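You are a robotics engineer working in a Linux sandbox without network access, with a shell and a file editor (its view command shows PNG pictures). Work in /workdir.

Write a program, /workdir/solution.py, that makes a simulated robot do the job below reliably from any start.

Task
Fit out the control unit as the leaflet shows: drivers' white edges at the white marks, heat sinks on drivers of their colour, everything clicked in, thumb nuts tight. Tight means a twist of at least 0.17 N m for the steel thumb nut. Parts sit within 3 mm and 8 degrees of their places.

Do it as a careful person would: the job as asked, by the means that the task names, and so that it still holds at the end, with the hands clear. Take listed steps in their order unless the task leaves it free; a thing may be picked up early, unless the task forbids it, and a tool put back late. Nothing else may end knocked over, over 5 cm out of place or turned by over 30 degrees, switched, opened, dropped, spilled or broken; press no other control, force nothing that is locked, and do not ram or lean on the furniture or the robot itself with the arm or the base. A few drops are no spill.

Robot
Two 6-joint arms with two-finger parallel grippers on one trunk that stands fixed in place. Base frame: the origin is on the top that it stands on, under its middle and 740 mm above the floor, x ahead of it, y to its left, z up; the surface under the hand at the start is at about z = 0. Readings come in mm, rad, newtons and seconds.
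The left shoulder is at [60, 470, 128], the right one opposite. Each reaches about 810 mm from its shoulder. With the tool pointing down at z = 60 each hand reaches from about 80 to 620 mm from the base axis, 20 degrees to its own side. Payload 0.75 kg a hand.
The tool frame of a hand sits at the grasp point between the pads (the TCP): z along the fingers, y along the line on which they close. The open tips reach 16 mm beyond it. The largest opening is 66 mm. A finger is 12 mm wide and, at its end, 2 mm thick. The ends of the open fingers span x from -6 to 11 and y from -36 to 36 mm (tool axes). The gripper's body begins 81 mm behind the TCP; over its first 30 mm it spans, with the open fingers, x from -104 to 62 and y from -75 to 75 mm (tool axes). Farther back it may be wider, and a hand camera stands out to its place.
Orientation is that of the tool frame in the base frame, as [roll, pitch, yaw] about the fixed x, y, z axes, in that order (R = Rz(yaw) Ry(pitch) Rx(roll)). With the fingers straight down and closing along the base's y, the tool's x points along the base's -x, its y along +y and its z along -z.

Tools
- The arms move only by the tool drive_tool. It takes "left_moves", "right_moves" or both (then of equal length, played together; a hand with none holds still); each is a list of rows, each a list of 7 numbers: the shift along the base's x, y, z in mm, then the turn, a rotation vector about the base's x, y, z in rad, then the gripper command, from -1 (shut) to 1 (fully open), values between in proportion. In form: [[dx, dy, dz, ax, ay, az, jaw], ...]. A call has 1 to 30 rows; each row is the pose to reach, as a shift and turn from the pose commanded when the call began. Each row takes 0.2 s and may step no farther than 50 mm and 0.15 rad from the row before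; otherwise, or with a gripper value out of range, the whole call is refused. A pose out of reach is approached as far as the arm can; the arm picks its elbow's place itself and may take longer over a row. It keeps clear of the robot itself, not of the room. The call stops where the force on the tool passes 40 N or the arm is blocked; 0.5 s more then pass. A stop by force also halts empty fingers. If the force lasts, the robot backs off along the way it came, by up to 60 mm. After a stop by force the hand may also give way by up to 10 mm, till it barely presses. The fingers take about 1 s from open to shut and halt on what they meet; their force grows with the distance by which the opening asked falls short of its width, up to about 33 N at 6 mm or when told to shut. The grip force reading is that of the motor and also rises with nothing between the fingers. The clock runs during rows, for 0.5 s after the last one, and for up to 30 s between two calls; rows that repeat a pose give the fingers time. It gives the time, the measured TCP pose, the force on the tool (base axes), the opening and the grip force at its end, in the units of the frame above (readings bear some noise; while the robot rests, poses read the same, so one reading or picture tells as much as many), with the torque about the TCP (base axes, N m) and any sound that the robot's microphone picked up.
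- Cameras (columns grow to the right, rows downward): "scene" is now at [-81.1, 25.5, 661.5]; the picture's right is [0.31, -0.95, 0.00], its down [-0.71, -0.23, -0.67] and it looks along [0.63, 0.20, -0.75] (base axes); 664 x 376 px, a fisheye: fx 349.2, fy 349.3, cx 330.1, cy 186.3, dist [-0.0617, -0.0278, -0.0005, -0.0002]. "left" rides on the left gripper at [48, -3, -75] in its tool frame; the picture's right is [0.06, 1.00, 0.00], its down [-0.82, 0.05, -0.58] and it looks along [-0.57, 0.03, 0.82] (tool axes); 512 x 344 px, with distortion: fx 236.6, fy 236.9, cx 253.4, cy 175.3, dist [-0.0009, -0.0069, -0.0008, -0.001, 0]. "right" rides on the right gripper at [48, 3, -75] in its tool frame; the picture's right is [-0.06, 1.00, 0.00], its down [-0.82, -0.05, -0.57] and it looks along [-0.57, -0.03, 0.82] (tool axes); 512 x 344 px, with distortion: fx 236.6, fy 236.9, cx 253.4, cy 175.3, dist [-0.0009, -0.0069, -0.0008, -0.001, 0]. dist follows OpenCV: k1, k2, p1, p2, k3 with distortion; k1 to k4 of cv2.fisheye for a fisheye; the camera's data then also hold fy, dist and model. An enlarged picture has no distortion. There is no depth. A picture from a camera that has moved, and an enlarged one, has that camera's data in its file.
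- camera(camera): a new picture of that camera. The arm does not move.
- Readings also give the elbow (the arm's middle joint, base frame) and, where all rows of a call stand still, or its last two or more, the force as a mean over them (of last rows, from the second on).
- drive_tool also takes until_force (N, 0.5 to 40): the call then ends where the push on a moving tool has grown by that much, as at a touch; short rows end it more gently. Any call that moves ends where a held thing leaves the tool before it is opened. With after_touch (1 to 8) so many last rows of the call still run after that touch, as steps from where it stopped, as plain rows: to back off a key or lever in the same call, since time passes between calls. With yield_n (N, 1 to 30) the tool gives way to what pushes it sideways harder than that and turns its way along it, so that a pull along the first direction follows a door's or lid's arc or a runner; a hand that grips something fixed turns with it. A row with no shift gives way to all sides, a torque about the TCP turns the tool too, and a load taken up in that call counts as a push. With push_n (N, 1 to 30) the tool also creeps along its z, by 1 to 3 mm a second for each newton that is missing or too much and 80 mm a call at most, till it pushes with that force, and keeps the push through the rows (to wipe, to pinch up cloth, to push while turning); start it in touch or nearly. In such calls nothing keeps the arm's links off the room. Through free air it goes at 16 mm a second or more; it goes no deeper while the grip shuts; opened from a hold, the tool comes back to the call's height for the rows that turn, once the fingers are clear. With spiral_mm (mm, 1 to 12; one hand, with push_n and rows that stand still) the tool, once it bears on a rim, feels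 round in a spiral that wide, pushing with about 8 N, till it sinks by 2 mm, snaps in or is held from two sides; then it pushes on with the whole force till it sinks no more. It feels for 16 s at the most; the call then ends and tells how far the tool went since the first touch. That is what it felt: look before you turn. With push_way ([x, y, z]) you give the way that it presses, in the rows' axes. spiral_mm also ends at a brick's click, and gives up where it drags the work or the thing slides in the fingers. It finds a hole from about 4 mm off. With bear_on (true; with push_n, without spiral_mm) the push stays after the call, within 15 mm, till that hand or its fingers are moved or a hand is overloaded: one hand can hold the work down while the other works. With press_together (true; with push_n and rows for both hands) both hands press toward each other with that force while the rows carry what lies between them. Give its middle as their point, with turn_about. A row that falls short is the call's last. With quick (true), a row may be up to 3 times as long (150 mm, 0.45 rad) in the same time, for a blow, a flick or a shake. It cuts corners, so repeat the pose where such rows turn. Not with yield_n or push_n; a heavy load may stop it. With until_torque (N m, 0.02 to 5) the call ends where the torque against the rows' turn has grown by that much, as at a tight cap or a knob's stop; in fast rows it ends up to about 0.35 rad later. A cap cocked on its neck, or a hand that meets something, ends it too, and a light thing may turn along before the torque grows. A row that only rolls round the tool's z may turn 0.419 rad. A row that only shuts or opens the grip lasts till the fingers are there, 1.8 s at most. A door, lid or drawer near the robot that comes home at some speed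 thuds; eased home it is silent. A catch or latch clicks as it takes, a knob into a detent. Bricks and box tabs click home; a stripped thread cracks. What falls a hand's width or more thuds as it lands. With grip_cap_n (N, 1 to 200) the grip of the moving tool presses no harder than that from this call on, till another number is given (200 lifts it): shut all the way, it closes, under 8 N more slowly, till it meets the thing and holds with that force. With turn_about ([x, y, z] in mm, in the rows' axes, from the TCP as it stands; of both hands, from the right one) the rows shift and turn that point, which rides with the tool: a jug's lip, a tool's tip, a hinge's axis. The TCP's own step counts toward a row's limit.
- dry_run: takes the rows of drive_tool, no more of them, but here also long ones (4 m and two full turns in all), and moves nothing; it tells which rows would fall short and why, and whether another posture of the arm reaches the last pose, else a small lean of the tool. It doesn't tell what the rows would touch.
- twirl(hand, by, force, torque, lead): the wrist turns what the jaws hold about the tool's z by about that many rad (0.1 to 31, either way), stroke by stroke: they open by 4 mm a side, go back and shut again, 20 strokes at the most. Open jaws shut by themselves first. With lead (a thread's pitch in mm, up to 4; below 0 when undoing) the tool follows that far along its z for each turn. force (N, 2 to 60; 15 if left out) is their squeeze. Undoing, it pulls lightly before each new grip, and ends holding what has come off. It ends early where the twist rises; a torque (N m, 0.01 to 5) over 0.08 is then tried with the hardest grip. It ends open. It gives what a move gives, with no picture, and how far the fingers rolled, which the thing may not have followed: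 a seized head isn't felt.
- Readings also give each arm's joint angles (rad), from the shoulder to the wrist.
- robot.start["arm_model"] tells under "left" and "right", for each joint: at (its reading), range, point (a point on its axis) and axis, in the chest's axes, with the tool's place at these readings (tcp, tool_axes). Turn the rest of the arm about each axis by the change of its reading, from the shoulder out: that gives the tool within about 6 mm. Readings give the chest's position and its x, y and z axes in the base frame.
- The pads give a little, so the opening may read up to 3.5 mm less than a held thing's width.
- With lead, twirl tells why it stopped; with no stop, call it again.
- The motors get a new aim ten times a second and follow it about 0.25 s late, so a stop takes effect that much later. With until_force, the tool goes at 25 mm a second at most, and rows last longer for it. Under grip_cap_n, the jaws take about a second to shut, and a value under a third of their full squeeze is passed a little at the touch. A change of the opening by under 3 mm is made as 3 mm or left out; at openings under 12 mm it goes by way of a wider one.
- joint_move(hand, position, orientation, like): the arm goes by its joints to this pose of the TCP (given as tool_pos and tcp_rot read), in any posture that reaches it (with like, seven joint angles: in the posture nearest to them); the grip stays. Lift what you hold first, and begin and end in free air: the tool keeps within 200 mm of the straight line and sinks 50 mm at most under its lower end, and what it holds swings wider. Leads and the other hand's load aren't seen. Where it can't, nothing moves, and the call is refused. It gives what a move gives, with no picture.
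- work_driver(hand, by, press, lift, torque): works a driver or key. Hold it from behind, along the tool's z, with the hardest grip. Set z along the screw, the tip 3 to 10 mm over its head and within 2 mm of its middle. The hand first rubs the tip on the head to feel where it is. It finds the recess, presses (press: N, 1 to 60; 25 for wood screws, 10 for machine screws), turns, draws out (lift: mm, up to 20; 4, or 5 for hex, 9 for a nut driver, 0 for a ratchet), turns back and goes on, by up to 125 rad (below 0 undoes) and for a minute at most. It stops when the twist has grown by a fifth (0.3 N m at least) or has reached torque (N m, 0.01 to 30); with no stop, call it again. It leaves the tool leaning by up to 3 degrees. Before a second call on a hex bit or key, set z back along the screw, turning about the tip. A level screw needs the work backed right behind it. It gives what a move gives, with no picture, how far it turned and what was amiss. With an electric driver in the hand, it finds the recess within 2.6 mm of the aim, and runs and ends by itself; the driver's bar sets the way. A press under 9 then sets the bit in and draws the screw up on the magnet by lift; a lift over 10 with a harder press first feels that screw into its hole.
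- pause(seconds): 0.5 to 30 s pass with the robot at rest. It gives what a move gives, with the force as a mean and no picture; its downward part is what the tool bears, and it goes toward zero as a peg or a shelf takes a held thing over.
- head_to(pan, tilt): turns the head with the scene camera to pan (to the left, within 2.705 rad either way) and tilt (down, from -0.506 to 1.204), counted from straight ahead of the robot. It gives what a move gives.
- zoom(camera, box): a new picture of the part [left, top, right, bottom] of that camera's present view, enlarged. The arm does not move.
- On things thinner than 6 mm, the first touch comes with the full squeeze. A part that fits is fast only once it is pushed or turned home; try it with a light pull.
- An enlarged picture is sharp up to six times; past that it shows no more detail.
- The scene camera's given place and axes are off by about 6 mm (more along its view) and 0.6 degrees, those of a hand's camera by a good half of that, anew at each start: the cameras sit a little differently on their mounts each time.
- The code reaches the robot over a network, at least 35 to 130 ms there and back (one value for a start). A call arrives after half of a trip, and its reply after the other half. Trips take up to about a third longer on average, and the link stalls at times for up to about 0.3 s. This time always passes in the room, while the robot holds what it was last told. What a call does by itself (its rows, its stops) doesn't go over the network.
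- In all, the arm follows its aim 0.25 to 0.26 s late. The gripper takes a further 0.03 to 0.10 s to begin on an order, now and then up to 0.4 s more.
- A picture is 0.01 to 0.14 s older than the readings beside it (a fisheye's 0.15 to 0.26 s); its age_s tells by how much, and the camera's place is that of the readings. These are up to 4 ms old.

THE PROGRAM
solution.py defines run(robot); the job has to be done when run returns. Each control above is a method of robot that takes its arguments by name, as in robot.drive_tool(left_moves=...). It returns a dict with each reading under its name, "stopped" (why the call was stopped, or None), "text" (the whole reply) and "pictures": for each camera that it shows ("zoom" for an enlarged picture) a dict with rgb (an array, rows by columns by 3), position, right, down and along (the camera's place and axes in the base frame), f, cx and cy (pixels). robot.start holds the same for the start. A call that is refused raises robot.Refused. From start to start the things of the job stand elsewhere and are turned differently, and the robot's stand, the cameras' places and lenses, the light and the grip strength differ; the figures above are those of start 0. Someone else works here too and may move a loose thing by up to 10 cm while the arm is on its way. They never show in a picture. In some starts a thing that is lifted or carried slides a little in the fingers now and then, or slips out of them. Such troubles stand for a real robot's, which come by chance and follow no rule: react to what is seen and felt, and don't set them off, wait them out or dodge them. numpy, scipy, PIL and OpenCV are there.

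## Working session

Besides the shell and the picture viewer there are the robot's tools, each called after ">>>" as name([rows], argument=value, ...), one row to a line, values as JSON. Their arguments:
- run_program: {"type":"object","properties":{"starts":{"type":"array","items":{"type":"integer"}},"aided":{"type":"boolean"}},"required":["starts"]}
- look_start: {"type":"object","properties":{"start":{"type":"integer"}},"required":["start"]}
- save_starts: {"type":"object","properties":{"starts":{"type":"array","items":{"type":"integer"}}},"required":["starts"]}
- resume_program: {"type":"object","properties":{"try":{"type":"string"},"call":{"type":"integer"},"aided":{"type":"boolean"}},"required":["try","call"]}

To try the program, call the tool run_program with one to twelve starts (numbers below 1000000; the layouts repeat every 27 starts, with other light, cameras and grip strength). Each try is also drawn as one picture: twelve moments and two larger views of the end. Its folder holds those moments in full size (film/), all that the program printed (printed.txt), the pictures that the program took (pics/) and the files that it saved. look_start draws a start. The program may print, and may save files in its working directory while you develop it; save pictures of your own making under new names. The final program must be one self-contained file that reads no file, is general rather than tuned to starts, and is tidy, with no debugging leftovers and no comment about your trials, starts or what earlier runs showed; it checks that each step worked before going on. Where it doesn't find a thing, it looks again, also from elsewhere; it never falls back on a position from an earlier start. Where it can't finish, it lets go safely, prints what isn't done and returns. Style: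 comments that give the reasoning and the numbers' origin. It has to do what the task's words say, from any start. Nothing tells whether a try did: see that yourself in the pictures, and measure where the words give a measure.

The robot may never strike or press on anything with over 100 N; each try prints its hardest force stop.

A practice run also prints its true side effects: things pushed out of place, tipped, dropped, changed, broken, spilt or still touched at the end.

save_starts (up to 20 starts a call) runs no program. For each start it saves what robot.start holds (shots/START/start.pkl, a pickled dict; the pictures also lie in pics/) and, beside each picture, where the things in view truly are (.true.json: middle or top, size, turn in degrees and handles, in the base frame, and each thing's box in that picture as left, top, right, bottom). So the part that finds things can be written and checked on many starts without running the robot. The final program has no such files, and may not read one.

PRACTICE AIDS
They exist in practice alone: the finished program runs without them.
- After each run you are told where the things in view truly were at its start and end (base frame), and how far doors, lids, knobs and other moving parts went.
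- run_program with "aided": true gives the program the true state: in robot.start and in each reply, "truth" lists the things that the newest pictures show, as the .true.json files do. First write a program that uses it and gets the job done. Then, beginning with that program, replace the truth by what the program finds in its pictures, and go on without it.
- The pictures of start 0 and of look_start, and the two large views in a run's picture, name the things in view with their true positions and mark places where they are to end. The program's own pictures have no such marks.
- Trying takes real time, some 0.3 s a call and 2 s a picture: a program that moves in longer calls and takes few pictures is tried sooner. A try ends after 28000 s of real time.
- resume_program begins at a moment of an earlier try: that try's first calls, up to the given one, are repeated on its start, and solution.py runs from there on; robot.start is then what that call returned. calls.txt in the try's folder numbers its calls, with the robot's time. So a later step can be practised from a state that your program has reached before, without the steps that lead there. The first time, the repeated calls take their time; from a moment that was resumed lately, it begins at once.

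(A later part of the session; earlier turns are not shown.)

```bash
cd /workdir && cat src/65_grasps.py src/30_models.py
```

```text
# ------------------------------------------------------------------ ways to hold the parts

# T is the tool's pose in the part's frame; axis is the part's axis along which the fingers close.
Grasp = collections.namedtuple('Grasp', 'number T axis width upright cost')
# A way to work on a part that has the pose T, with the fingers opened so far.
Option = collections.namedtuple('Option', 'cost arm grasp T opening')

# For each kind: closing axis, the box whose two faces the pads may take, and a cost. The fuses, the relay and
# the blocks leave their upper ends free when held by their narrow sides: that is where the other hand takes them.
# Grasps that cost CARRY_ONLY or more are not for fitting, those of ASIDE_ONLY only for laying a part elsewhere.
CARRY_ONLY, ASIDE_ONLY = 20, 40
PINCHES = {
    'driver': [(0, (18, 25, 0, 5.4), 0), (1, (18, 25, 0, 5.6), 4), (2, (18, 25, -5.8, CHIP_TOP), ASIDE_ONLY)],
    'sink': [(1, (14, 14, 0, 13), 0), (0, (14, 14, 0, 13), 1), (2, (14, 14, 0, 13), CARRY_ONLY)],
    'fuse': [(0, (4.4, 18, 0, 12.4), 0), (1, (4.6, 18.2, 0, 9), CARRY_ONLY), (2, (4.6, 18, -6.6, 12.4), ASIDE_ONLY)],
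    'relay': [(0, (14, 28, 0, 24), 0), (1, (14, 28, 0, 18), CARRY_ONLY), (2, (14, 28, -5.8, 24), ASIDE_ONLY)],
    'block': [(0, (12, 22, 0, 15), 0), (1, (12, 22, 0, 11), CARRY_ONLY), (2, (12, 22, -7.8, 15), ASIDE_ONLY)],
    'bridge': [(1, (40, 50, 0, BRIDGE_TOP), 0)],
    'nut': [(axis, (23.6, 23.6, 0, NUT_TOP), 0 if axis < 2 else ASIDE_ONLY) for axis in range(3)],
    'fan': [(axis, (40, 40, 0, 15), 0) for axis in (0, 1)] + [(2, (40, 40, 0, 15), CARRY_ONLY)],
}
HANDS_APART = 20.0
STRETCHED = 0.9                 # below this angle the elbow turns by over 10 mrad for each mm that the wrist goes in or out
DEEPEST, SPARE = 9.5, 0.8       # how far the tips go down a face at most, and how far they stay from its end


@functools.cache
def grasps_of(kind):
    """The hand may tilt about the line between its pads. If it comes askew, the pads turn the part as they shut."""
    grasps = []
    for axis, (width, depth, low, high), cost in PINCHES[kind]:
        size, middle = np.array([width, depth, high - low]), np.array([0, 0, (low + high) / 2])
        for k, sign, flip, tilt, skew in itertools.product(np.delete(range(3), axis), SIDES, SIDES, np.arange(-48, 49, 8) * DEG, (0, -0.35, 0.35)):
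            straight = sign * np.eye(3)[k]
            closing = rotation(skew * straight)[:, axis]
            z = rotation(tilt * closing) @ straight
            R = np.column_stack([np.cross(flip * closing, z), flip * closing, z])
            # Of a tilted tip, the lower corner counts; the pad's middle stays on the middle of the face.
            deep = min(DEEPEST, size[k] - SPARE - 5 * abs(np.sin(tilt)))
            tip = middle + straight * (0.7 * deep - size[k] / 2) + z * 0.3 * deep / np.cos(tilt)
            # A nut must lie on the axis that the wrist rolls about.
            T = pose(R, tip - R @ (TIP * [kind != 'nut', 1, 1]))
            awkward = abs(tilt) / DEG * 0.12 + max(abs(tilt) / DEG - 32, 0) * 0.3 + CARRY_ONLY * (kind == 'nut' and tilt != 0 and not cost)
            grasps.append(Grasp(len(grasps), T, axis, size[axis] + 20 * abs(skew), straight[2] < 0,
                                (ASIDE_ONLY + 10 if skew else cost) + awkward))
    return grasps


def pokes_of(part, lean):
    """Like grasps, but with the shut fingertips on its top, across a heat sink's fins. A part that has wedged
    askew comes free when its higher end is pressed; lean is its turn about its x and y."""
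    uphill = np.clip(np.array([-lean[1], lean[0]]) / (4 * DEG), -1, 1)
    top = np.r_[uphill * np.maximum(part.shape.high[:2] - [4, 5], 0), part.shape.high[2]]
    return [grasp._replace(T=pose(grasp.T[:3, :3], top - grasp.T[:3, :3] @ TIP), width=0.0)
            for grasp in grasps_of(part.kind) if grasp.upright and grasp.axis == 0 and grasp.cost < CARRY_ONLY]


def pulled_back(T, distance):
    return T @ shift(z=-distance)


@functools.cache
def hands_apart(kind, first, second):
    """The room between two hands that hold a part by these of its grasps; 0 if their fingers would touch."""
    a, b = grasps_of(kind)[first], grasps_of(kind)[second]
    if nearest(carry(b.T, hand_points(round(b.width + 6))[0]), [(fingers(round(a.width)), a.T)], 5) < 0:
        return 0.0
    return min(nearest(carry(p.T, np.vstack(hand_points(round(p.width + 10)))), [(HAND_BODY, q.T)]) for p, q in ((a, b), (b, a)))


class Planner(Room):
    def options(self, arm, part, twins, grasps, rise):
        """The ways in which the arm can work on the part at one of its twin poses and rise straight up from there, best first."""
        bodies = [(shape, at) for shape, at in self.bodies(but=part) if norm(carry(at, shape.middle) - twins[0][:3, 3]) < shape.radius + 400]
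        # Far from the unit the arm's heights are some mm off; the table is then as low as the part seems to lie.
        found, floor = [], min(carry(twins[0], part.shape.corners)[:, 2].min(), 0)
        for twin, grasp in itertools.product(twins, grasps):
            tool = twin @ grasp.T
            lean = np.arccos(np.clip(-tool[2, 2], -1, 1))
            if lean > 60 * DEG:
                continue
            q, above = arm.solve(tool), arm.solve(shift(z=rise) @ tool)
            free = min(slack(q), slack(above))
            if free < 0 or abs(q[5] - above[5]) > 1:
                continue
            for play, cost in ((5.0, 0), (2.5, 3)):
                opening = max(grasp.width + 2 * play, 13)
                fingers_room, hand_room = self.clearance(arm, q, opening, bodies)
                fingers_room = min(fingers_room, carry(tool, hand_points(round(opening))[0])[:, 2].min() - floor + 0.3)
                if fingers_room > 0.4 and hand_room > 5 and arm.allowed(tool, 3):
                    cost += 6 * (not arm.allowed(tool, 11)) + 4 * part.failures[arm.side, grasp.number]
                    cost += grasp.cost + lean / DEG * 0.05 + 25 * max(0.25 - free, 0) + 0.3 * max(25 - hand_room, 0) + 0.1 * abs(q[5])
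                    found.append(Option(cost, arm, grasp, twin, opening))
                    break
        return sorted(found, key=lambda option: option.cost)

    def fittings(self, part):
        """The ways to set the part into its seat. A nut is turned about the tool's axis, so the hand can't tilt against
        it; where no arm reaches its stud upright, both lean a little, which the pads take up."""
        seat, grasps = self.unit @ part.seat, [grasp for grasp in grasps_of(part.kind) if grasp.upright and grasp.cost < CARRY_ONLY]
        for lean in range(8) if part.kind == 'nut' else (0,):
            found = []
            for arm in self.arms:
                R = rotation(lean * DEG * unit(np.cross(UP, SHOULDER[arm.side] - seat[:3, 3]))) @ seat[:3, :3]
                found += self.options(arm, part, part.twins(pose(R, seat[:3, 3])), grasps, part.rim + 11)
            if found:
                break
        if part.kind == 'nut':
            # Rolls upset a stretched arm, so they are left to the other one if that is less so.
            elbows = [option.arm.solve(option.T @ option.grasp.T)[2] for option in found]
            found = [option for option, elbow in zip(found, elbows) if elbow > min(STRETCHED, max(elbows) - 0.15)]
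        return sorted(found, key=lambda option: option.cost)

    def takings(self, part, T, limit=ASIDE_ONLY):
        twins, grasps = part.twins(T)[:3] if part.kind == 'nut' else [T], [grasp for grasp in grasps_of(part.kind) if grasp.cost < limit]
        return sorted((option for arm in self.arms for option in self.options(arm, part, twins, grasps, 8)), key=lambda option: option.cost)

    def meeting(self, part, giver, given, taker, taken):
        """A pose in the air at which one hand can take the part from the other, given the two grasps."""
        a, b = given.T[:3, 2], taken.T[:3, 2]
        apart = unit(a - b)
        down = unit(a + b) if norm(a + b) > 0.1 else given.T[:3, 0]
        own, across = np.column_stack([apart, down, np.cross(apart, down)]), unit(SHOULDER[taker.side] - SHOULDER[giver.side])
        found, bodies = [], self.bodies(but=part)
        for x, y, z, yaw, swing in itertools.product((170, 230, 290), (-90, 0, 90), (90, 150, 210), (-0.5, 0, 0.5), np.arange(-1.2, 1.3, 0.4)):
            R = rz(yaw) @ ry(swing) @ np.column_stack([across, -UP, np.cross(across, -UP)]) @ own.T
            T = pose(R, (x, y, z))
            postures = giver.solve(T @ given.T), taker.solve(T @ taken.T), taker.solve(pulled_back(T @ taken.T, 60))
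            free = min(map(slack, postures))
            if free > 0.08:
                found.append((z / 60 + abs(swing) + abs(yaw) + 15 * max(0.35 - free, 0), T, postures))
        for _, T, postures in sorted(found, key=lambda entry: entry[0])[:60]:
            if all(min(self.clearance(arm, q, 40, bodies)) > 25 for arm, q in zip((giver, taker, taker), postures)):
                return T
        return None

    def route(self, part, takings, fittings):
        """The best way from one of the takings to the seat: (taking, meeting or None, fitting), or None if there is none."""
        pairs = sorted(itertools.product(takings, fittings), key=lambda pair: pair[0].cost + pair[1].cost)
        for taking, fitting in pairs:
            if taking.arm is fitting.arm and taking.grasp is fitting.grasp:
                return taking, None, fitting
        # What stands upright is better laid down within the other arm's reach than passed on in the air.
        crossed = [(taking, fitting, hands_apart(part.kind, taking.grasp.number, fitting.grasp.number)) for taking, fitting in pairs
                   if taking.arm is not fitting.arm and taking.grasp.axis != fitting.grasp.axis and not taking.grasp.upright]
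        crossed.sort(key=lambda entry: entry[0].cost + entry[1].cost + 0.3 * max(HANDS_APART + 15 - entry[2], 0))
        for taking, fitting, _ in [entry for entry in crossed if entry[2] > HANDS_APART][:8]:
            meeting = self.meeting(part, taking.arm, taking.grasp, fitting.arm, fitting.grasp)
            if meeting is not None:
                return taking, meeting, fitting
        return None

    def free_poses(self, part, T, hand):
        """Poses on free spots between the arms: on the side that is lowest at T, then on those it usually lies on,
        and at last just as it hangs in a hand that points along hand and is turned upright."""
        bodies = self.bodies(but=part)
        upper = np.abs(T[2, :3]).argmax()
        sides = [(upper, np.sign(T[2, upper]))] + ([(0, 1), (0, -1)] if part.lying else [(2, 1)])
        for up in [sign * T[:3, axis] for axis, sign in dict.fromkeys(sides)] + [-hand]:
            level, rests = Rotation.align_vectors([UP], [up])[0].as_matrix() @ T[:3, :3], []
            for yaw in np.arange(12) * np.pi / 6:
                spots = []
                for x, y in itertools.product(range(120, 440, 25), range(-200, 201, 25)):
                    rest = part.resting(rz(yaw) @ level, (x, y, 0))
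                    room = nearest(carry(rest, part.shape.edge_at[::25]), bodies, 45)
                    if room > 12:
                        spots.append((np.hypot(x - 180, 2.5 * y) / 10 - room + norm(gap(T, rest)[3:]), rest))
                spots.sort(key=lambda entry: entry[0])
                rests += spots[:24:8]
            yield from (rest for _, rest in sorted(rests, key=lambda entry: entry[0]))

    def detour(self, part, takings, fittings):
        """A way to take the part and to lay it down where a route begins, or failing that anywhere: (taking, laying) or None."""
        def layings(taking, rest):
            # If the fingertips reach past the part, it is let go of that much above the table.
            rest = rest @ inv(takings[0].T) @ taking.T
            below = -carry(rest @ taking.grasp.T, hand_points(round(taking.grasp.width + 10))[0])[:, 2].min()
            return self.options(taking.arm, part, [shift(z=max(below + 1, 0)) @ rest], [taking.grasp], 8)

        anywhere = None
        for rest in self.free_poses(part, takings[0].T, (takings[0].T @ takings[0].grasp.T)[:3, 2]) if takings else ():
            ways = [(taking, laying) for taking in takings[:40] for laying in layings(taking, rest)]
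            if ways:
                way = min(ways, key=lambda way: way[0].cost + way[1].cost)
                anywhere = anywhere or way
                if self.route(part, self.takings(part, rest), fittings):
                    return way
        return anywhere

# ------------------------------------------------------------------ the things of the job
# All sizes were measured from close pictures. A part's origin is the middle of the face that it sits on
# when it is fitted, with z up and x along the unit.

PCB_TOP, POST_TOP, STUD_TOP = 42.2, 76.2, 94.0
BACK_ROW, FRONT_ROW, POST_X = 22.0, -30.0, 95.0
# The leaflet's order, from the unit's -x end.
DRIVER_X = {'red': -54.0, 'green': -18.0, 'blue': 18.0, 'purple': 54.0}
FUSE_X = {'red': -70.0, 'blue': -47.0, 'yellow': -24.0}
RELAY_X = 4.0
BLOCK_X = {'green': 36.0, 'orange': 65.0}
SOCKET_TOP = {'driver': 50.65, 'fuse': 52.15, 'relay': 51.2, 'block': 53.2}
CHIP_TOP, CHIP_Y, BRIDGE_TOP, NUT_TOP = 7.4, 1.5, 8.8, 13.0
SIDES = (-1, 1)


def unit_solids():
    def socket(kind, x, y, width, depth, paint):
        return box(about(x, width), about(y, depth), (PCB_TOP, SOCKET_TOP[kind]), paint)

    solids = [box(210, 130, (6, 37.1), 'case'), box(170, 112.1, (39.6, PCB_TOP), 'pcb'),
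              box(10, about(-6, 10), (PCB_TOP, 42.9), 'black'), socket('relay', RELAY_X, FRONT_ROW, 16.2, 28.1, 'white')]
    for x in DRIVER_X.values():
        solids += [socket('driver', x, BACK_ROW, 20, 24, 'black'), box(about(x, 14.3), (4.85, 8.1), (PCB_TOP, 42.4), 'white')]
    solids += [socket('fuse', x, FRONT_ROW, 9, 22, 'black') for x in FUSE_X.values()]
    solids += [socket('block', x, FRONT_ROW, 14.1, 25.1, colour) for colour, x in BLOCK_X.items()]
    for side in SIDES:
        solids += [box(about(side * POST_X, 16), about(BACK_ROW, 30), (36, POST_TOP), 'case', 0.9),
                   disc(side * POST_X, BACK_ROW, 5.8, (POST_TOP, STUD_TOP), 'white', 12)]
        solids += [disc(side * 80, y, 5, (PCB_TOP, 43.6), 'steel', 10) for y in (-51, 51)]
    return solids


def driver_solids(colour):
    solids = [box(18, (-12.45, 12.5), (4, 5.4), colour), box(16.9, (-12.5, -8.73), (3.99, 5.85), 'white'),
              box(8.9, about(CHIP_Y, 8.9), (5.4, CHIP_TOP), 'black')]
    for side in SIDES:
        solids += [box(about(side * 6.35, 4.3), 23.6, (0, 4), colour)]
        solids += [box(about(side * 6.35, 0.65), about((k - 3.5) * 2.54, 0.65), (-5.8, 0), 'brass') for k in range(8)]
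    return solids


def sink_solids(colour):
    return [box(14, 14, (0, 3.6), colour)] + [box(14, about(y, 2.4), (3, 13), colour) for y in (-5.8, 0, 5.8)]


def fuse_solids(colour):
    return [box(4, 18, (0, 11), colour, 0.6), box(5, 19, (10.4, 12.4), colour, 0.3)] + [
        box(0.6, about(side * 4.7, 5.3), (-6.6, 0), 'brass') for side in SIDES]


def relay_solids(colour):
    return [box(14, 28, (0, 24), colour, 0.8)] + [box(about(side * 3.2, 0.6), about((k - 1.5) * 5.85, 2.6), (-5.8, 0), 'brass')
                                                   for side in SIDES for k in range(4)]


def block_solids(colour):
    return [box(12, 22, (0, 15), colour, 0.8), box(7, 18, (-7.8, 1), colour, 0.5)] + [
        disc(0, y, 3, (14, 15.05), 'white', 8, decal=True) for y in (-7.5, -2.5, 2.5, 7.5)]


def bridge_solids(colour):
    solids, top = [], (BRIDGE_TOP - 1, BRIDGE_TOP + 0.02)
    for s in SIDES:
        solids += [box((s * 28, s * 106), 26, (0, BRIDGE_TOP), colour), disc(s * POST_X, 0, 6.8, top, 'hole', 16, decal=True)]
        for t in SIDES:
            solids += [box((s * 21.9, s * 24.8), (t * 13, t * 24.8), (top[0], 13), colour),
                       box((s * 13, s * 20.5), (t * 21.9, t * 24.8), (top[0], 13), colour)]
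    # The plate in the middle, as wedges round its hole.
    ways = [np.array([np.cos(a), np.sin(a)]) for a in np.arange(17) * np.pi / 8]
    for pair in zip(ways, ways[1:]):
        ring = [p for way in pair for p in (17.2 * way, way / np.abs(way).max() * [28, 25])]
        solids.append(Solid([(*p, z) for p in ring for z in (0, BRIDGE_TOP)], colour))
    return solids


def nut_solids(colour):
    """Its polished sides mirror the mat."""
    return [disc(0, 0, 23.2, (12, NUT_TOP + 0.02), colour, decal=True), disc(0, 0, 23.1, (4.5, 12.5), 'mat'),
            disc(0, 0, 22, (12, NUT_TOP + 0.03), 'mat', decal=True), disc(0, 0, 13.5, (0, 5), 'mat'),
            disc(0, 0, 6.55, (-0.04, NUT_TOP + 0.04), 'hole', 16, decal=True)]


def fan_solids(colour):
    return [box(40, 40, (0, 15), colour, 0.4), disc(0, 0, 17.3, (14, 15.02), 'white', decal=True)]


def rack(length, sockets):
    """The parts came in two racks. sockets: x, width, depth, height, and the middles and width of its slots."""
    solids = [box(length, 44.5, (0, 2.5), 'white')]
    for x, width, depth, top, slots, slot in sockets:
        solids += [box(about(x, width), depth, (1, top), 'white')]
        solids += [box(about(x + dx, slot), depth - 4, (top - 1, top + 0.02), 'case', decal=True) for dx in slots]
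    return Shape(solids, 1.5)


UNIT = Shape(unit_solids(), 1.5)
RACK_SEATS = [shift(x, 0, 11) for x in (-72, -24, 24, 72)]
DRIVER_RACK = rack(191, [(T[0, 3], 20, 24, 11, (-6.35, 6.35), 2) for T in RACK_SEATS])
FUSE_RACK = rack(237, [(x, 9, 22, 12.5, (0,), 2.5) for x in (-99.5, -61, -22.5)] + [(17.5, 16, 28, 11.5, (-3.2, 3.2), 2.5)]
                 + [(x, 14, 25, 13.5, (0,), 8.5) for x in (61, 102.5)])
# The leaflet is an A3 board that leans back by 30 degrees; its origin is the middle of its foot. Its ends are found
# less surely than its foot, so it is taken to be 15 mm longer at each.
LEAFLET = Shape([Solid([(x, y, z) for y in (-225, 225) for x, z in ((0, 0), (150, 257), (200, 0))], 'white')], 6)
ARM_BASE = Shape([disc(0, 0, 220, (0, 22), 'case', 12), disc(0, 0, 150, (0, 190), 'case', 12), box((-220, 0), 130, (0, 90), 'case')], 8)
HEAD_POST = Shape([disc(5, 0, 110, (0, 12), 'steel', 12),
                   Solid([(x, y, z) for y in (-40, 40) for x, z in ((-40, 0), (45, 0), (-120, 400), (-40, 400))], 'case')], 8)
LYING = ry(np.pi / 2)


class Part:
    """A part of the job. seat is its place in the unit's frame; T is where it is, None while that is unknown."""

    def __init__(self, kind, colour, solids, seat, turns=2, lying=False):
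        self.kind, self.colour, self.name = kind, colour, f'{colour} {kind}'
        self.shape, self.seat, self.lying = Shape(solids(colour), 1.0 if kind == 'bridge' else 0.5), seat, lying
        self.paints = [colour] + ['brass'] * (kind == 'relay')     # on a rack as white as it is, its pins give it away
        self.turns = turns      # so many turns about its z leave it looking the same
        self.T = None
        self.seated = self.clicked = self.fitted = False        # it was left in its seat; it snapped; it was checked there
        self.hints, self.missed = [], []            # places where it may be, and where it was looked for in vain
        self.failures = collections.Counter()       # by arm and grasp
        self.refusals = self.doubts = self.detours = 0      # how often it did not go in, looked askew and was laid down
        self.heard = 0                              # how many sounds there had been when it was last set in
        # At this height above its seat it first meets something: with its pins, or on the studs or the lugs.
        self.rim = {'bridge': STUD_TOP - POST_TOP, 'nut': STUD_TOP - POST_TOP - BRIDGE_TOP, 'fan': 4.2}.get(kind, -self.shape.low[2])

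    def misses(self, place):
        return sum(norm((place - missed)[:2]) < 20 for missed in self.missed)

    def twins(self, T):
        return [T @ pose(rz(2 * np.pi * k / self.turns)) for k in range(self.turns)]

    def turned_like(self, T, like):
        """The same thing as at T, described by the pose that is nearest to like."""
        M = T[:3, :3].T @ like[:3, :3]
        angle, period = np.arctan2(M[1, 0] - M[0, 1], M[0, 0] + M[1, 1]), 2 * np.pi / self.turns
        return T @ pose(rz(angle if self.kind == 'nut' else period * round(angle / period)))

    def resting(self, R, spot):
        """Its pose when it is turned by R and rests on the level of that spot, with its middle over it."""
        middle = R @ self.shape.middle
        return pose(R, (spot[0] - middle[0], spot[1] - middle[1], spot[2] - (self.shape.corners @ R[2]).min()))

    def usual_poses(self, spot):
        yaws = np.arange(0, 360 / (1 if self.lying else self.turns), 6 if self.kind == 'bridge' else 15) * DEG
        return [self.resting(rz(yaw) @ (LYING if self.lying else np.eye(3)), spot) for yaw in yaws]

    def any_poses(self, spot):
        """Rotations some 25 degrees apart."""
        ups = [(0, 0), (np.pi, 0)] + [(lean * DEG, a) for lean, n in ((25, 6), (55, 10), (90, 12), (135, 8))
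                                      for a in np.arange(0, 2 * np.pi / self.turns - 0.01, 2 * np.pi / n)]
        return [self.resting(rz(yaw) @ ry(lean) @ rz(a), spot) for lean, a in ups for yaw in np.arange(0, 360, 24) * DEG]


def spot_under(place, unit_pose):
    """The spot on the table, or on the unit's board, under a place."""
    on_unit = (np.abs(carry(inv(unit_pose), place)[:2]) < UNIT.high[:2]).all()
    return np.array([place[0], place[1], PCB_TOP * on_unit])


def parts_in_order():
    """The leaflet's steps 2 to 9."""
    on_driver, on_bridge = SOCKET_TOP['driver'] + CHIP_TOP, POST_TOP + BRIDGE_TOP
    return [
        *(Part('driver', c, driver_solids, shift(x, BACK_ROW, SOCKET_TOP['driver']), 1) for c, x in DRIVER_X.items()),
        *(Part('sink', c, sink_solids, shift(x, BACK_ROW + CHIP_Y, on_driver)) for c, x in DRIVER_X.items()),
        *(Part('fuse', c, fuse_solids, shift(x, FRONT_ROW, SOCKET_TOP['fuse']), lying=True) for c, x in FUSE_X.items()),
        Part('relay', 'white', relay_solids, shift(RELAY_X, FRONT_ROW, SOCKET_TOP['relay']), lying=True),
        *(Part('block', c, block_solids, shift(x, FRONT_ROW, SOCKET_TOP['block']), lying=True) for c, x in BLOCK_X.items()),
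        Part('bridge', 'orange', bridge_solids, shift(0, BACK_ROW, POST_TOP)),
        *(Part('nut', 'steel', nut_solids, shift(side * POST_X, BACK_ROW, on_bridge), 12) for side in SIDES),
        Part('fan', 'black', fan_solids, shift(0, BACK_ROW, on_bridge), 4)]


# ------------------------------------------------------------------ the hand, in its tool frame

TIP = np.array([3.3, 0.0, 16.0])        # the middle between the fingers' ends, which are 10 mm wide


def finger_solids(opening):
    """Each finger is an A-frame. From its end, the inner face falls back by 0.10 mm a mm and the outer by 0.46."""
    solids = []
    for side in SIDES:
        def prism(*corners):
            return Solid([(x, side * (opening / 2 + y), z) for x, z in corners
                          for y in (0.103 * (16 - max(z, -34)), 1.8 + 0.455 * (16 - max(z, -34)))], 'finger')

        solids += [prism((3.3, 16), (8.3, 16), (17.9, -34), (8.2, -34), (2, -1.5)),
                   prism((3.3, 16), (-1.7, 16), (-20.1, -34), (-9.9, -34), (2, -1.5)),
                   prism((17.9, -34), (8.2, -34), (19, -58), (27, -60), (29, -52), (27, -46)),
                   prism((-20.1, -34), (-9.9, -34), (-18, -58), (-28, -58)), prism((-27, -56), (26, -56), (22, -70), (-22, -70))]
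    return solids


@functools.cache
def fingers(opening):
    return Shape(finger_solids(opening), 0.7)


# Rail, camera, empty camera mount and wrist, each a little larger than it shows in pictures.
HAND_BODY = Shape([box((-28, 30), 152, (-112, -68), 'black'), box((25, 64), 40, (-115, -64), 'black'),
                   box((-105, -20), 56, (-140, -80), 'black'), box(70, 84, (-235, -112), 'black')], 8)


@functools.cache
def hand_points(opening):
    """Points on the fingers, and on the rest of the hand."""
    on_fingers = fingers(2).edge_at[::5]
    return on_fingers + np.outer(np.sign(on_fingers[:, 1]), [0, opening / 2 - 1, 0]), HAND_BODY.edge_at
```

```bash
cd /workdir && cat src/55_survey.py src/60_room.py
```

```text
# ------------------------------------------------------------------ the table, as the scene camera shows it

AREA = np.array([[-60, -640], [700, 640]])      # corners of the stretch of table that is searched
PLAN_SCALE = 1.5                                # pixels per mm, about what the enlarged pictures resolve


def scene_box(lens, points):
    """The box of the fisheye's picture that holds these points."""
    K = np.array([[lens['f'], 0, lens['cx']], [0, lens['fy'], lens['cy']], [0, 0, 1]])
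    X = carry(inv(picture_pose(lens)), points)[None]
    at = cv2.fisheye.projectPoints(X, np.zeros(3), np.zeros(3), K, np.array(lens['dist'], float))[0][0]
    size = lens['rgb'].shape[1::-1]
    return [*np.clip(at.min(0), 0, size), *np.clip(at.max(0), 0, size)]


def stitched(lens, tiles):
    """Joins enlarged pictures into one view from the same place that looks straight down: a plan of the table."""
    origin, tint = np.array(lens['position'], float), View(lens, EYE).tint
    height, width = ((AREA[1] - AREA[0]) * PLAN_SCALE).astype(int)
    T = pose([[0, -1, 0], [-1, 0, 0], [0, 0, -1]], origin)
    f, (cy, cx) = origin[2] * PLAN_SCALE, (AREA[1] - origin[:2]) * PLAN_SCALE
    total, weights = np.zeros((height, width, 3), np.float32), np.full((height, width), 1e-3, np.float32)
    for tile in tiles:
        H = (np.array([[tile['f'], 0, tile['cx']], [0, tile['f'], tile['cy']], [0, 0, 1]]) @ picture_pose(tile)[:3, :3].T
             @ T[:3, :3] @ np.linalg.inv([[f, 0, cx], [0, f, cy], [0, 0, 1]]))
        weight = np.outer(*(np.hanning(n) for n in tile['rgb'].shape[:2])).astype(np.float32) ** 2 * 1e6
        rgb = (tile['rgb'] / View(tile, EYE, tint).gain * np.exp(tint)).astype(np.float32)
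        weight, rgb = (cv2.warpPerspective(image, H, (width, height), flags=cv2.INTER_LINEAR | cv2.WARP_INVERSE_MAP)
                       for image in (weight, rgb))
        total += rgb * weight[..., None]
        weights += weight
    return View({'rgb': total / weights[..., None], 'f': f, 'cx': cx, 'cy': cy}, T, tint)


def shared_out(things, fits):
    """Pairs things with fits from their rows, no two from the same column, for the greatest merit in all."""
    rows, columns = linear_sum_assignment(np.array([[merit(found) for found in row] for row in fits]), maximize=True)
    return [(things[row], fits[row][column]) for row, column in zip(rows, columns)]


class Survey:
    """Finds things in a plan of the table by what its colours leave unexplained."""

    CELL = 2.0

    def __init__(self, plan):
        self.plan, size = plan, 1 / (self.CELL * PLAN_SCALE)
        self.like = likeness(cv2.resize(plan.rgb, None, fx=size, fy=size, interpolation=cv2.INTER_AREA), plan.gain)
        self.rays = plan.rays((np.indices(self.like.shape[:2]).reshape(2, -1).T[:, ::-1] + 0.5) / size - 0.5)
        # Only what lies on the mat counts, not the floor beside the table.
        mat = cv2.erode((self.like[..., 0, 0] > 0.6).astype(np.uint8), np.ones((7, 7)))
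        beside = cv2.fillConvexPoly(np.ones(mat.shape, np.float32), cv2.convexHull(cv2.findNonZero(mat)), 0)
        self.ground, self.known = np.maximum(self.like[..., 0, :].max(2), beside), []

    def places(self, height=0.0):
        """Where each cell's ray comes down to that height."""
        origin = self.plan.origin
        return (origin + self.rays * (height - origin[2]) / self.rays[:, 2:]).reshape(*self.ground.shape, 3)

    def explain(self, shape, T, wholly=False, doubt=5.0):
        """From now on the colours of this body, or all that it covers, no longer count."""
        _, paint, _, body = (a.reshape(*self.ground.shape, -1)[..., 0] for a in cast([(shape, T)], self.plan.origin, self.rays))
        for p in np.unique(paint[body == 0]):
            covered = grown((paint == p) & (body == 0), doubt / self.CELL)
            self.ground = np.maximum(self.ground, covered * (1 if wholly else self.like[..., p, :].max(2)))
        self.known.append((shape, T))

    def excess(self, paint):
        return np.maximum(self.like[..., PAINT_NO[paint], :].max(2) - self.ground, 0)

    def drop_clutter(self):
        """What is still unexplained and wider than any of the small parts is a carton, an arm or the like."""
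        rest = cv2.morphologyEx((self.ground < 0.5).astype(np.uint8), cv2.MORPH_CLOSE, np.ones((3, 3)))
        self.ground = np.maximum(self.ground, grown(cv2.morphologyEx(rest, cv2.MORPH_OPEN, np.ones((25, 25))), 12) & grown(rest, 2))

    def peaks(self, paint, width, height, count):
        """The places, at that height, where a square so wide holds most of the paint."""
        cells = 2 * round(width / self.CELL / 2) + 1
        amount, places = cv2.GaussianBlur(cv2.blur(self.excess(paint), (cells, cells)), (0, 0), cells / 5), []
        amount *= amount == cv2.dilate(amount, np.ones((3, 3)))
        while len(places) < count and amount.max() > 0.03:
            at = np.unravel_index(amount.argmax(), amount.shape)
            places.append(self.places(height)[at])
            cv2.circle(amount, (int(at[1]), int(at[0])), int(1.2 * cells), 0, -1)
        return places

    def pale(self):
        return self.like[..., PAINT_NO['white'], 0] - self.ground > 0.25

    def leaflet(self):
        """Its foot is the longest straight line with white behind it and none before it, on something wider than a rack."""
        wide = cv2.morphologyEx((self.like[..., 0, :].max(2) < 0.5).astype(np.uint8), cv2.MORPH_OPEN, np.ones((45, 45)))
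        points, feet = self.places()[self.pale() & grown(wide, 20)], []
        for yaw in np.arange(-60, 60, 0.5) * DEG:
            counts = np.histogram(points @ rz(yaw)[:, 0], 500, (0, 1000))[0]
            rise = np.convolve(counts, [1, 1, 1, 0, -1, -1, -1], 'same')
            feet.append((rise.max(), yaw, 2.0 * rise.argmax()))
        rise, yaw, distance = max(feet)
        if rise * self.CELL ** 2 / 6 < 220:
            raise Lost('the leaflet is not in view')
        across, along, _ = (points @ rz(yaw)).T
        along = along[(across > distance) & (across < distance + 8)]
        middles = np.arange(-600, 600, 2)
        inside = np.array([(np.abs(along - middle) < 215).sum() for middle in middles])
        return pose(rz(yaw)) @ shift(distance, np.median(middles[inside == inside.max()]))

    def unit(self, parts):
        """The unit with these parts on it. Also corrects the camera's height, which the unit's apparent size tells."""
        shape = Shape(UNIT.solids + [solid.moved(part.seat) for part in parts for solid in part.shape.solids if solid.radius > 5], 1.5)
        found = self.best(shape, self.peaks('pcb', 100, PCB_TOP, 2), 1, 50, 10)
        if found:
            found = fit(self.plan, shape, found.T, stiffness([10, 10, 10, 0.5, 0.5, 3]), 3)
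        if not found or found.score < 0.3:
            raise Lost('the unit is not in view')
        self.plan.T = shift(z=-found.T[2, 3]) @ self.plan.T
        return flat(*found.T[:2, 3], yaw_of(found.T))

    def best(self, shape, places, turns, spread, rise=3.0):
        """The best fit of something large that stands on the table near one of these places."""
        fits = [locate(self.plan, shape, [flat(*place[:2], yaw) for yaw in np.arange(0, 360 / turns, 6) * DEG], spread,
                       [6, 6, rise, 0.5, 0.5, 5], self.known) for place in places]
        return max(fits, key=merit, default=None)

    def racks(self):
        """Each rack with its pose."""
        _, _, sizes, middles = cv2.connectedComponentsWithStats(grown(self.pale(), 2).astype(np.uint8))
        large = [k for k in np.argsort(-sizes[:, cv2.CC_STAT_AREA])[1:5] if sizes[k, cv2.CC_STAT_AREA] * self.CELL ** 2 > 3000]
        places = [self.places()[int(middles[k, 1]), int(middles[k, 0])] for k in large]
        shapes = (FUSE_RACK, DRIVER_RACK)
        fits = [[self.best(shape, [place], 1, 40) for place in places] for shape in shapes]
        return [(shape, found.T) for shape, found in shared_out(shapes, fits) if found.share > 0.3]

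    def parts(self, parts, unit_pose):
        """Gives each of these parts the best of the spots of its colour, no two parts the same spot. What is left over
        of its colours is a hint, should it not be there."""
        def spots(paint, width, count):
            for place in self.peaks(paint, width, 8, count):
                # What shows against the unit's top has fallen onto it.
                way = place - self.plan.origin
                depth = cast([(UNIT, unit_pose)], self.plan.origin, unit(way)[None])[0][0]
                yield spot_under(self.plan.origin + unit(way) * min(depth, norm(way)), unit_pose)

        # Drivers and the fan have white on them, and steel may look white or black: so those two colours come last.
        for colour in sorted(dict.fromkeys(part.colour for part in parts), key=lambda colour: {'white': 1, 'steel': 2}.get(colour, 0)):
            rivals = [part for part in parts if part.colour == colour]
            places = list(spots(colour, max(part.shape.radius for part in rivals) * 1.1, len(rivals) + 4))
            fits = [[locate(self.plan, part.shape, part.usual_poses(spot), 12, [4, 4, 3, 8, 8, 10], self.known, tries=3)
                     for spot in places] for part in rivals]
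            for part, found in sorted(shared_out(rivals, fits), key=lambda pair: -merit(pair[1])):
                middle = carry(found.T, part.shape.middle)
                log('  survey', part.name, found.score, found.share, middle)
                free = all(other.T is None or norm(carry(other.T, other.shape.middle) - middle) > 12 for other in parts)
                if free and found.share > 0.1 and found.score > 0.2 and not part.misses(middle):
                    part.T = found.T
                    self.explain(part.shape, found.T, wholly=found.share > 0.25, doubt=3)
        for part in parts:
            part.hints = part.hints[:1] + [spot for paint in part.paints for spot in spots(paint, 14, 2)]

# ------------------------------------------------------------------ where everything is, and moving through it

def nearest(points, bodies, beyond=60.0):
    """Least distance of the points from the (shape, pose) pairs, or beyond if that is less."""
    for shape, T in bodies:
        local = (points - T[:3, 3]) @ T[:3, :3]
        local = local[((local > shape.low - beyond) & (local < shape.high + beyond)).all(1)]
        if len(local):
            beyond = min(beyond, shape.distance(local).min())
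    return beyond


class Room:
    """The arms, the unit, the parts and what stands about."""

    def __init__(self, robot):
        self.link = Link(robot)
        self.arms = [Arm(self.link, side, robot.start['pictures'][side]) for side in SHOULDER]
        self.parts = parts_in_order()
        self.unit = self.leaflet = None
        self.racks = {}                 # shape: pose
        self.fixed = [(ARM_BASE, shift(*place[:2])) for place in SHOULDER.values()] + [(HEAD_POST, EYE)]

    def other(self, arm):
        return self.arms[arm is self.arms[0]]

    def holder(self, part):
        return next((arm for arm in self.arms if arm.held is part), None)

    def seated(self, but=None):
        return [(part.shape, self.unit @ part.seat) for part in self.parts if part.seated and part is not but]

    def bodies(self, but=None):
        """All that stands on the table."""
        loose = [(part.shape, part.T) for part in self.parts if part.T is not None and part is not but]
        return [(UNIT, self.unit), (LEAFLET, self.leaflet), *self.racks.items(), *self.seated(but), *loose, *self.fixed]

    def clearance(self, arm, q, opening, bodies, load=None):
        """How near the fingers with their load come to the bodies, and how near the rest of the arm comes to
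        them or to the table."""
        T = arm.place(q)
        on_fingers, on_hand = (carry(T, points) for points in hand_points(round(opening)))
        if load is not None:
            on_fingers = np.vstack([on_fingers, carry(T, load)])
        elbow = SHOULDER[arm.side] + UPPER_ARM * (rz(q[0]) @ ry(q[1] + ELBOW_BEND))[:, 2]
        forearm = np.linspace(elbow, carry(T, (0, 0, -HAND)), 12)
        # A stud could pass between the hand's points, so the unit's corners are tried against the hand too.
        studs = carry(self.unit, [(side * POST_X, BACK_ROW, STUD_TOP) for side in SIDES])
        return nearest(on_fingers, bodies, 30), min(nearest(on_hand, bodies), on_hand[:, 2].min(), nearest(studs, [(HAND_BODY, T)]),
                                                    nearest(forearm, [(LEAFLET, self.leaflet)], 130) - 65)

    def home(self, arm, waist):
        """Joint angles with the hand drawn in and high up, where it can turn freely."""
        q = arm.solve(pose(DOWN, SHOULDER[arm.side] * [1, 1, 0] + [230, 0, 260]))
        return np.r_[waist, q[1:5], 0.0]

    def travel(self, arm, goal):
        """Takes the hand to the goal, as high as it has to go over what lies between; by way of home if need be."""
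        other = self.other(arm)
        bodies = self.bodies() + [(HAND_BODY, other.T), *other.bodies()]
        load = None if arm.held is None else carry(arm.grip, arm.held.shape.edge_at[::12])
        opening, start = max(arm.opening, 33 * (arm.jaw + 1)), arm.q

        def raised(q, rise):
            return np.clip(q + wrap(arm.solve(arm.drawn_off(arm.place(q), UP, rise)) - q), *ENDS) if rise else q

        def room_at(q):
            points = carry(arm.place(q), TIP[None] if load is None else np.vstack([TIP, load]))
            return min(*self.clearance(arm, q, opening, bodies, load), points[:, 2].min() - 5)

        def over(stations):
            """The way through the stations, raised where it is tight, and the least room along it."""
            line = [start]
            for a, b in zip(stations, stations[1:]):
                steps = max(np.abs(b - a).max() / 0.12, norm(arm.place(a)[:3, 3] - arm.place(b)[:3, 3]) / 25)
                line += list(np.linspace(a, b, int(steps) + 2)[1:])
            rises = [next((rise for rise in range(0, 160, 15) if room_at(raised(q, rise)) > 18), 0) for q in line]
            # The hand trails its aim by more than a row, so it goes up two rows early and comes down two late.
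            rises = [max(rises[max(k - 2, 0):k + 3]) for k in range(len(line))]
            middle = [raised(q, rise) for q, rise in zip(line, rises)]
            up = [raised(start, rise) for rise in range(15, rises[0], 15)]
            down = [raised(goal, rise) for rise in range(0, rises[-1], 15)][::-1]
            return [*up, *middle[:1] * 2, *middle[1:], *middle[-1:], *down], min(map(room_at, middle + up[1:] + down[:-2]))

        here, there = (np.r_[self.home(arm, q[0])[:5], q[5]] for q in (start, goal))
        enough, tried = min(15, room_at(start) - 2, room_at(goal) - 2), []
        for stations in ([start, goal], [start, there, goal], [start, here, goal], [start, here, there, goal]):
            tried.append(over(stations))
            if tried[-1][1] > max(enough, 5):
                break
        way, room = max(tried, key=lambda entry: entry[1])
        log('  travel', arm.side, len(tried), len(way), room)
        if room < min(enough, 3):
            raise Trouble(f'the {arm.side} hand has no free way')
        arm.aim, arm.bias = arm.aim + arm.bias, np.zeros(6)
        arm.follow(way)

    def park(self, arm):
        """Out of the way of the other arm."""
        if abs(arm.q[0]) > 0.1 or norm(arm.q[1:5] - self.home(arm, 0)[1:5]) > 0.2:
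            self.travel(arm, np.r_[self.home(arm, 0)[:5], arm.q[5]])

    # -------------------------------------------------------------- the scene camera

    def plan_view(self, pan):
        """A plan of the table, taken with both arms swung out of the picture."""
        for arm in self.arms:
            if self.leaflet is not None:
                self.park(arm)
            arm.follow([self.home(arm, 0.9 * np.sign(SHOULDER[arm.side][1]))])
        self.link.do('head_to', pan=pan, tilt=1.0)
        lens = self.link.ask('camera', camera='scene')['pictures']['scene']
        corners = [[(x, y, 0) for x in xs for y in (y0, y0 + 360)] for xs in ((-40, 310), (280, 680)) for y0 in (-660, -340, -20, 300)]
        plan = stitched(lens, [self.link.zoom('scene', scene_box(lens, points)) for points in corners])
        for arm in self.arms:
            arm.follow([self.home(arm, 0)])
        return plan

    def survey(self):
        """Finds the unit, what stands about and every part that is still loose; if need be with the head turned aside."""
        for pan in (0.0, 0.2):
            with contextlib.suppress(Lost):
                return self.take_stock(Survey(self.plan_view(pan)))
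        return self.take_stock(Survey(self.plan_view(-0.2)))

    def take_stock(self, survey):
        for shape, T in self.fixed:
            survey.explain(shape, T, wholly=shape is HEAD_POST, doubt=12)
        self.unit = survey.unit([part for part in self.parts if part.seated])
        for shape, T in [(UNIT, self.unit), *self.seated()]:
            survey.explain(shape, T)
        self.leaflet = survey.leaflet()
        survey.explain(LEAFLET, self.leaflet, wholly=True, doubt=8)
        self.racks = dict(survey.racks())
        for shape, T in self.racks.items():
            survey.explain(shape, T)
        loose = [part for part in self.parts if not part.seated and not self.holder(part)]
        for part in loose:
            part.T = None
            if part.kind == 'bridge':
                found = survey.best(part.shape, survey.peaks(part.colour, 100, BRIDGE_TOP, 2), 2, 60)
                if found and found.share > 0.3:
                    survey.explain(part.shape, found.T)
                    part.T = found.T
        survey.drop_clutter()
        survey.parts([part for part in loose if part.kind != 'bridge'], self.unit)

    # -------------------------------------------------------------- calibration

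    def calibrate_eye(self, arm):
        """Finds how the camera really sits on the hand from the fingers that it sees. They show best against the mat,
        so the hand swings in over that. A fit that has caught only one finger shows about half of the edges."""
        def seen(width, tool, prior):
            arm.open_to(width)
            view = arm.look(carry(arm.T, [TIP + [0, side * width / 2, -10] for side in SIDES]), 16)
            view.T = EYE
            starts = [(EYE, 1), (EYE, 5)] + [(shift(*off), 3) for off in itertools.product((-3, 3), (-3, 3), (-6, 0, 6))]
            found = max((fit(view, fingers(round(arm.opening, 1)), start @ tool, prior, reach, expected=tool) for start, reach in starts),
                        key=lambda f: f.score)
            log('eye', arm.side, found.score, gap(inv(arm.mount), found.T))
            return found

        told, fits = inv(arm.mount), []
        prior = adjoint(told).T @ stiffness([2.5, 2.5, 4, 0.2, 0.2, 0.2]) @ adjoint(told)
        for waist in (0.35, 0.7, 0.0):
            arm.follow([self.home(arm, -waist * np.sign(SHOULDER[arm.side][1]))])
            fits.append(seen(66, told, prior))
            if fits[-1].score > 0.65:
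                break
        wide = max(fits, key=lambda f: f.score)
        if wide.score < 0.35:
            raise Trouble(f'the {arm.side} camera does not see its fingers')
        narrow = seen(20, wide.T, prior + wide.info)
        arm.eye = inv(narrow.T if narrow.score > 0.35 else wide.T)
        arm.follow([self.home(arm, 0)])

    def viewpoints(self, arm, point, distance, count):
        """Postures that show a point well from about that distance and differ as much as they can."""
        random, bodies, postures = np.random.default_rng(0), self.bodies(), []
        for _ in range(600):
            # The fingers leave free the part of the picture that lies less than 25 degrees off their direction.
            R = rotation([*random.uniform(-0.75, 0.75, 2), 0]) @ DOWN @ rz(random.uniform(-np.pi, np.pi))
            camera = point - random.uniform(0.89, 1.11) * distance * R @ ry(-16 * DEG)[:, 2]
            q = arm.solve(pose(R, camera - R @ arm.eye[:3, 3]))
            if slack(q) > 0.15 and camera[2] > point[2] + 0.73 * distance and np.greater(self.clearance(arm, q, 66, bodies), (29, 50)).all():
                if cast(bodies, camera, unit(point - camera)[None])[0][0] > norm(point - camera) - 35:
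                    postures.append(q)
        if not postures:
            return []
        chosen = [min(postures, key=lambda q: abs(q[3]) + abs(q[4] - 1.3) + abs(q[5]))]
        while len(chosen) < min(count, len(postures)):
            chosen.append(max(postures, key=lambda q: min(norm((q - c) * [1, 2, 2, 2, 2, 0.6]) for c in chosen)))
        return chosen

    def calibrate_arm(self, arm):
        """The joints read up to 5 degrees wrong. Views of the unit from several postures tell by how much."""
        arm.open_to(66)
        middle = shift(z=PCB_TOP)
        postures = self.viewpoints(arm, carry(self.unit, middle[:3, 3]), 243, 14)
        # Seven views are taken in the order of the wrist's roll; the others only while fewer than four were good.
        for k, q in enumerate(sorted(postures[:7], key=lambda q: q[5]) + postures[7:]):
            if k >= 7 and len(arm.sights) >= 4:
                break
            self.travel(arm, q)
            arm.follow([q] * 3)
            view = arm.look(carry(self.unit, middle[:3, 3]), 125)
            found = locate(view, UNIT, [self.unit @ pose(rz(a * DEG)) for a in (-8, -4, 0, 4, 8)], 50, [30, 30, 20, 5, 5, 8],
                           blind=arm.bodies(), level=False, tries=3)
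            found = fit(view, UNIT, found.T, stiffness([30, 30, 30, 5, 5, 5]), 3, arm.bodies(), arm.bodies(), most=1200)
            log('unit view', arm.side, found.score, found.count, gap(self.unit, found.T))
            if found.score > 0.45:
                arm.sights.append((arm.q, inv(arm.T) @ found.T @ middle, self.unit @ middle))
                arm.calibrate()
        if len(arm.sights) < 4:
            raise Trouble(f'the {arm.side} hand has too few good views of the unit')
        self.park(arm)

    def set_up(self):
        for arm in self.arms:
            # Drawing in first keeps the hand clear of whatever stands in front of it.
            arm.follow([np.r_[arm.q[0], self.home(arm, 0)[1:5], arm.q[5]], self.home(arm, 0)])
            self.calibrate_eye(arm)
        self.survey()
        for arm in self.arms[::-1]:
            self.calibrate_arm(arm)
```

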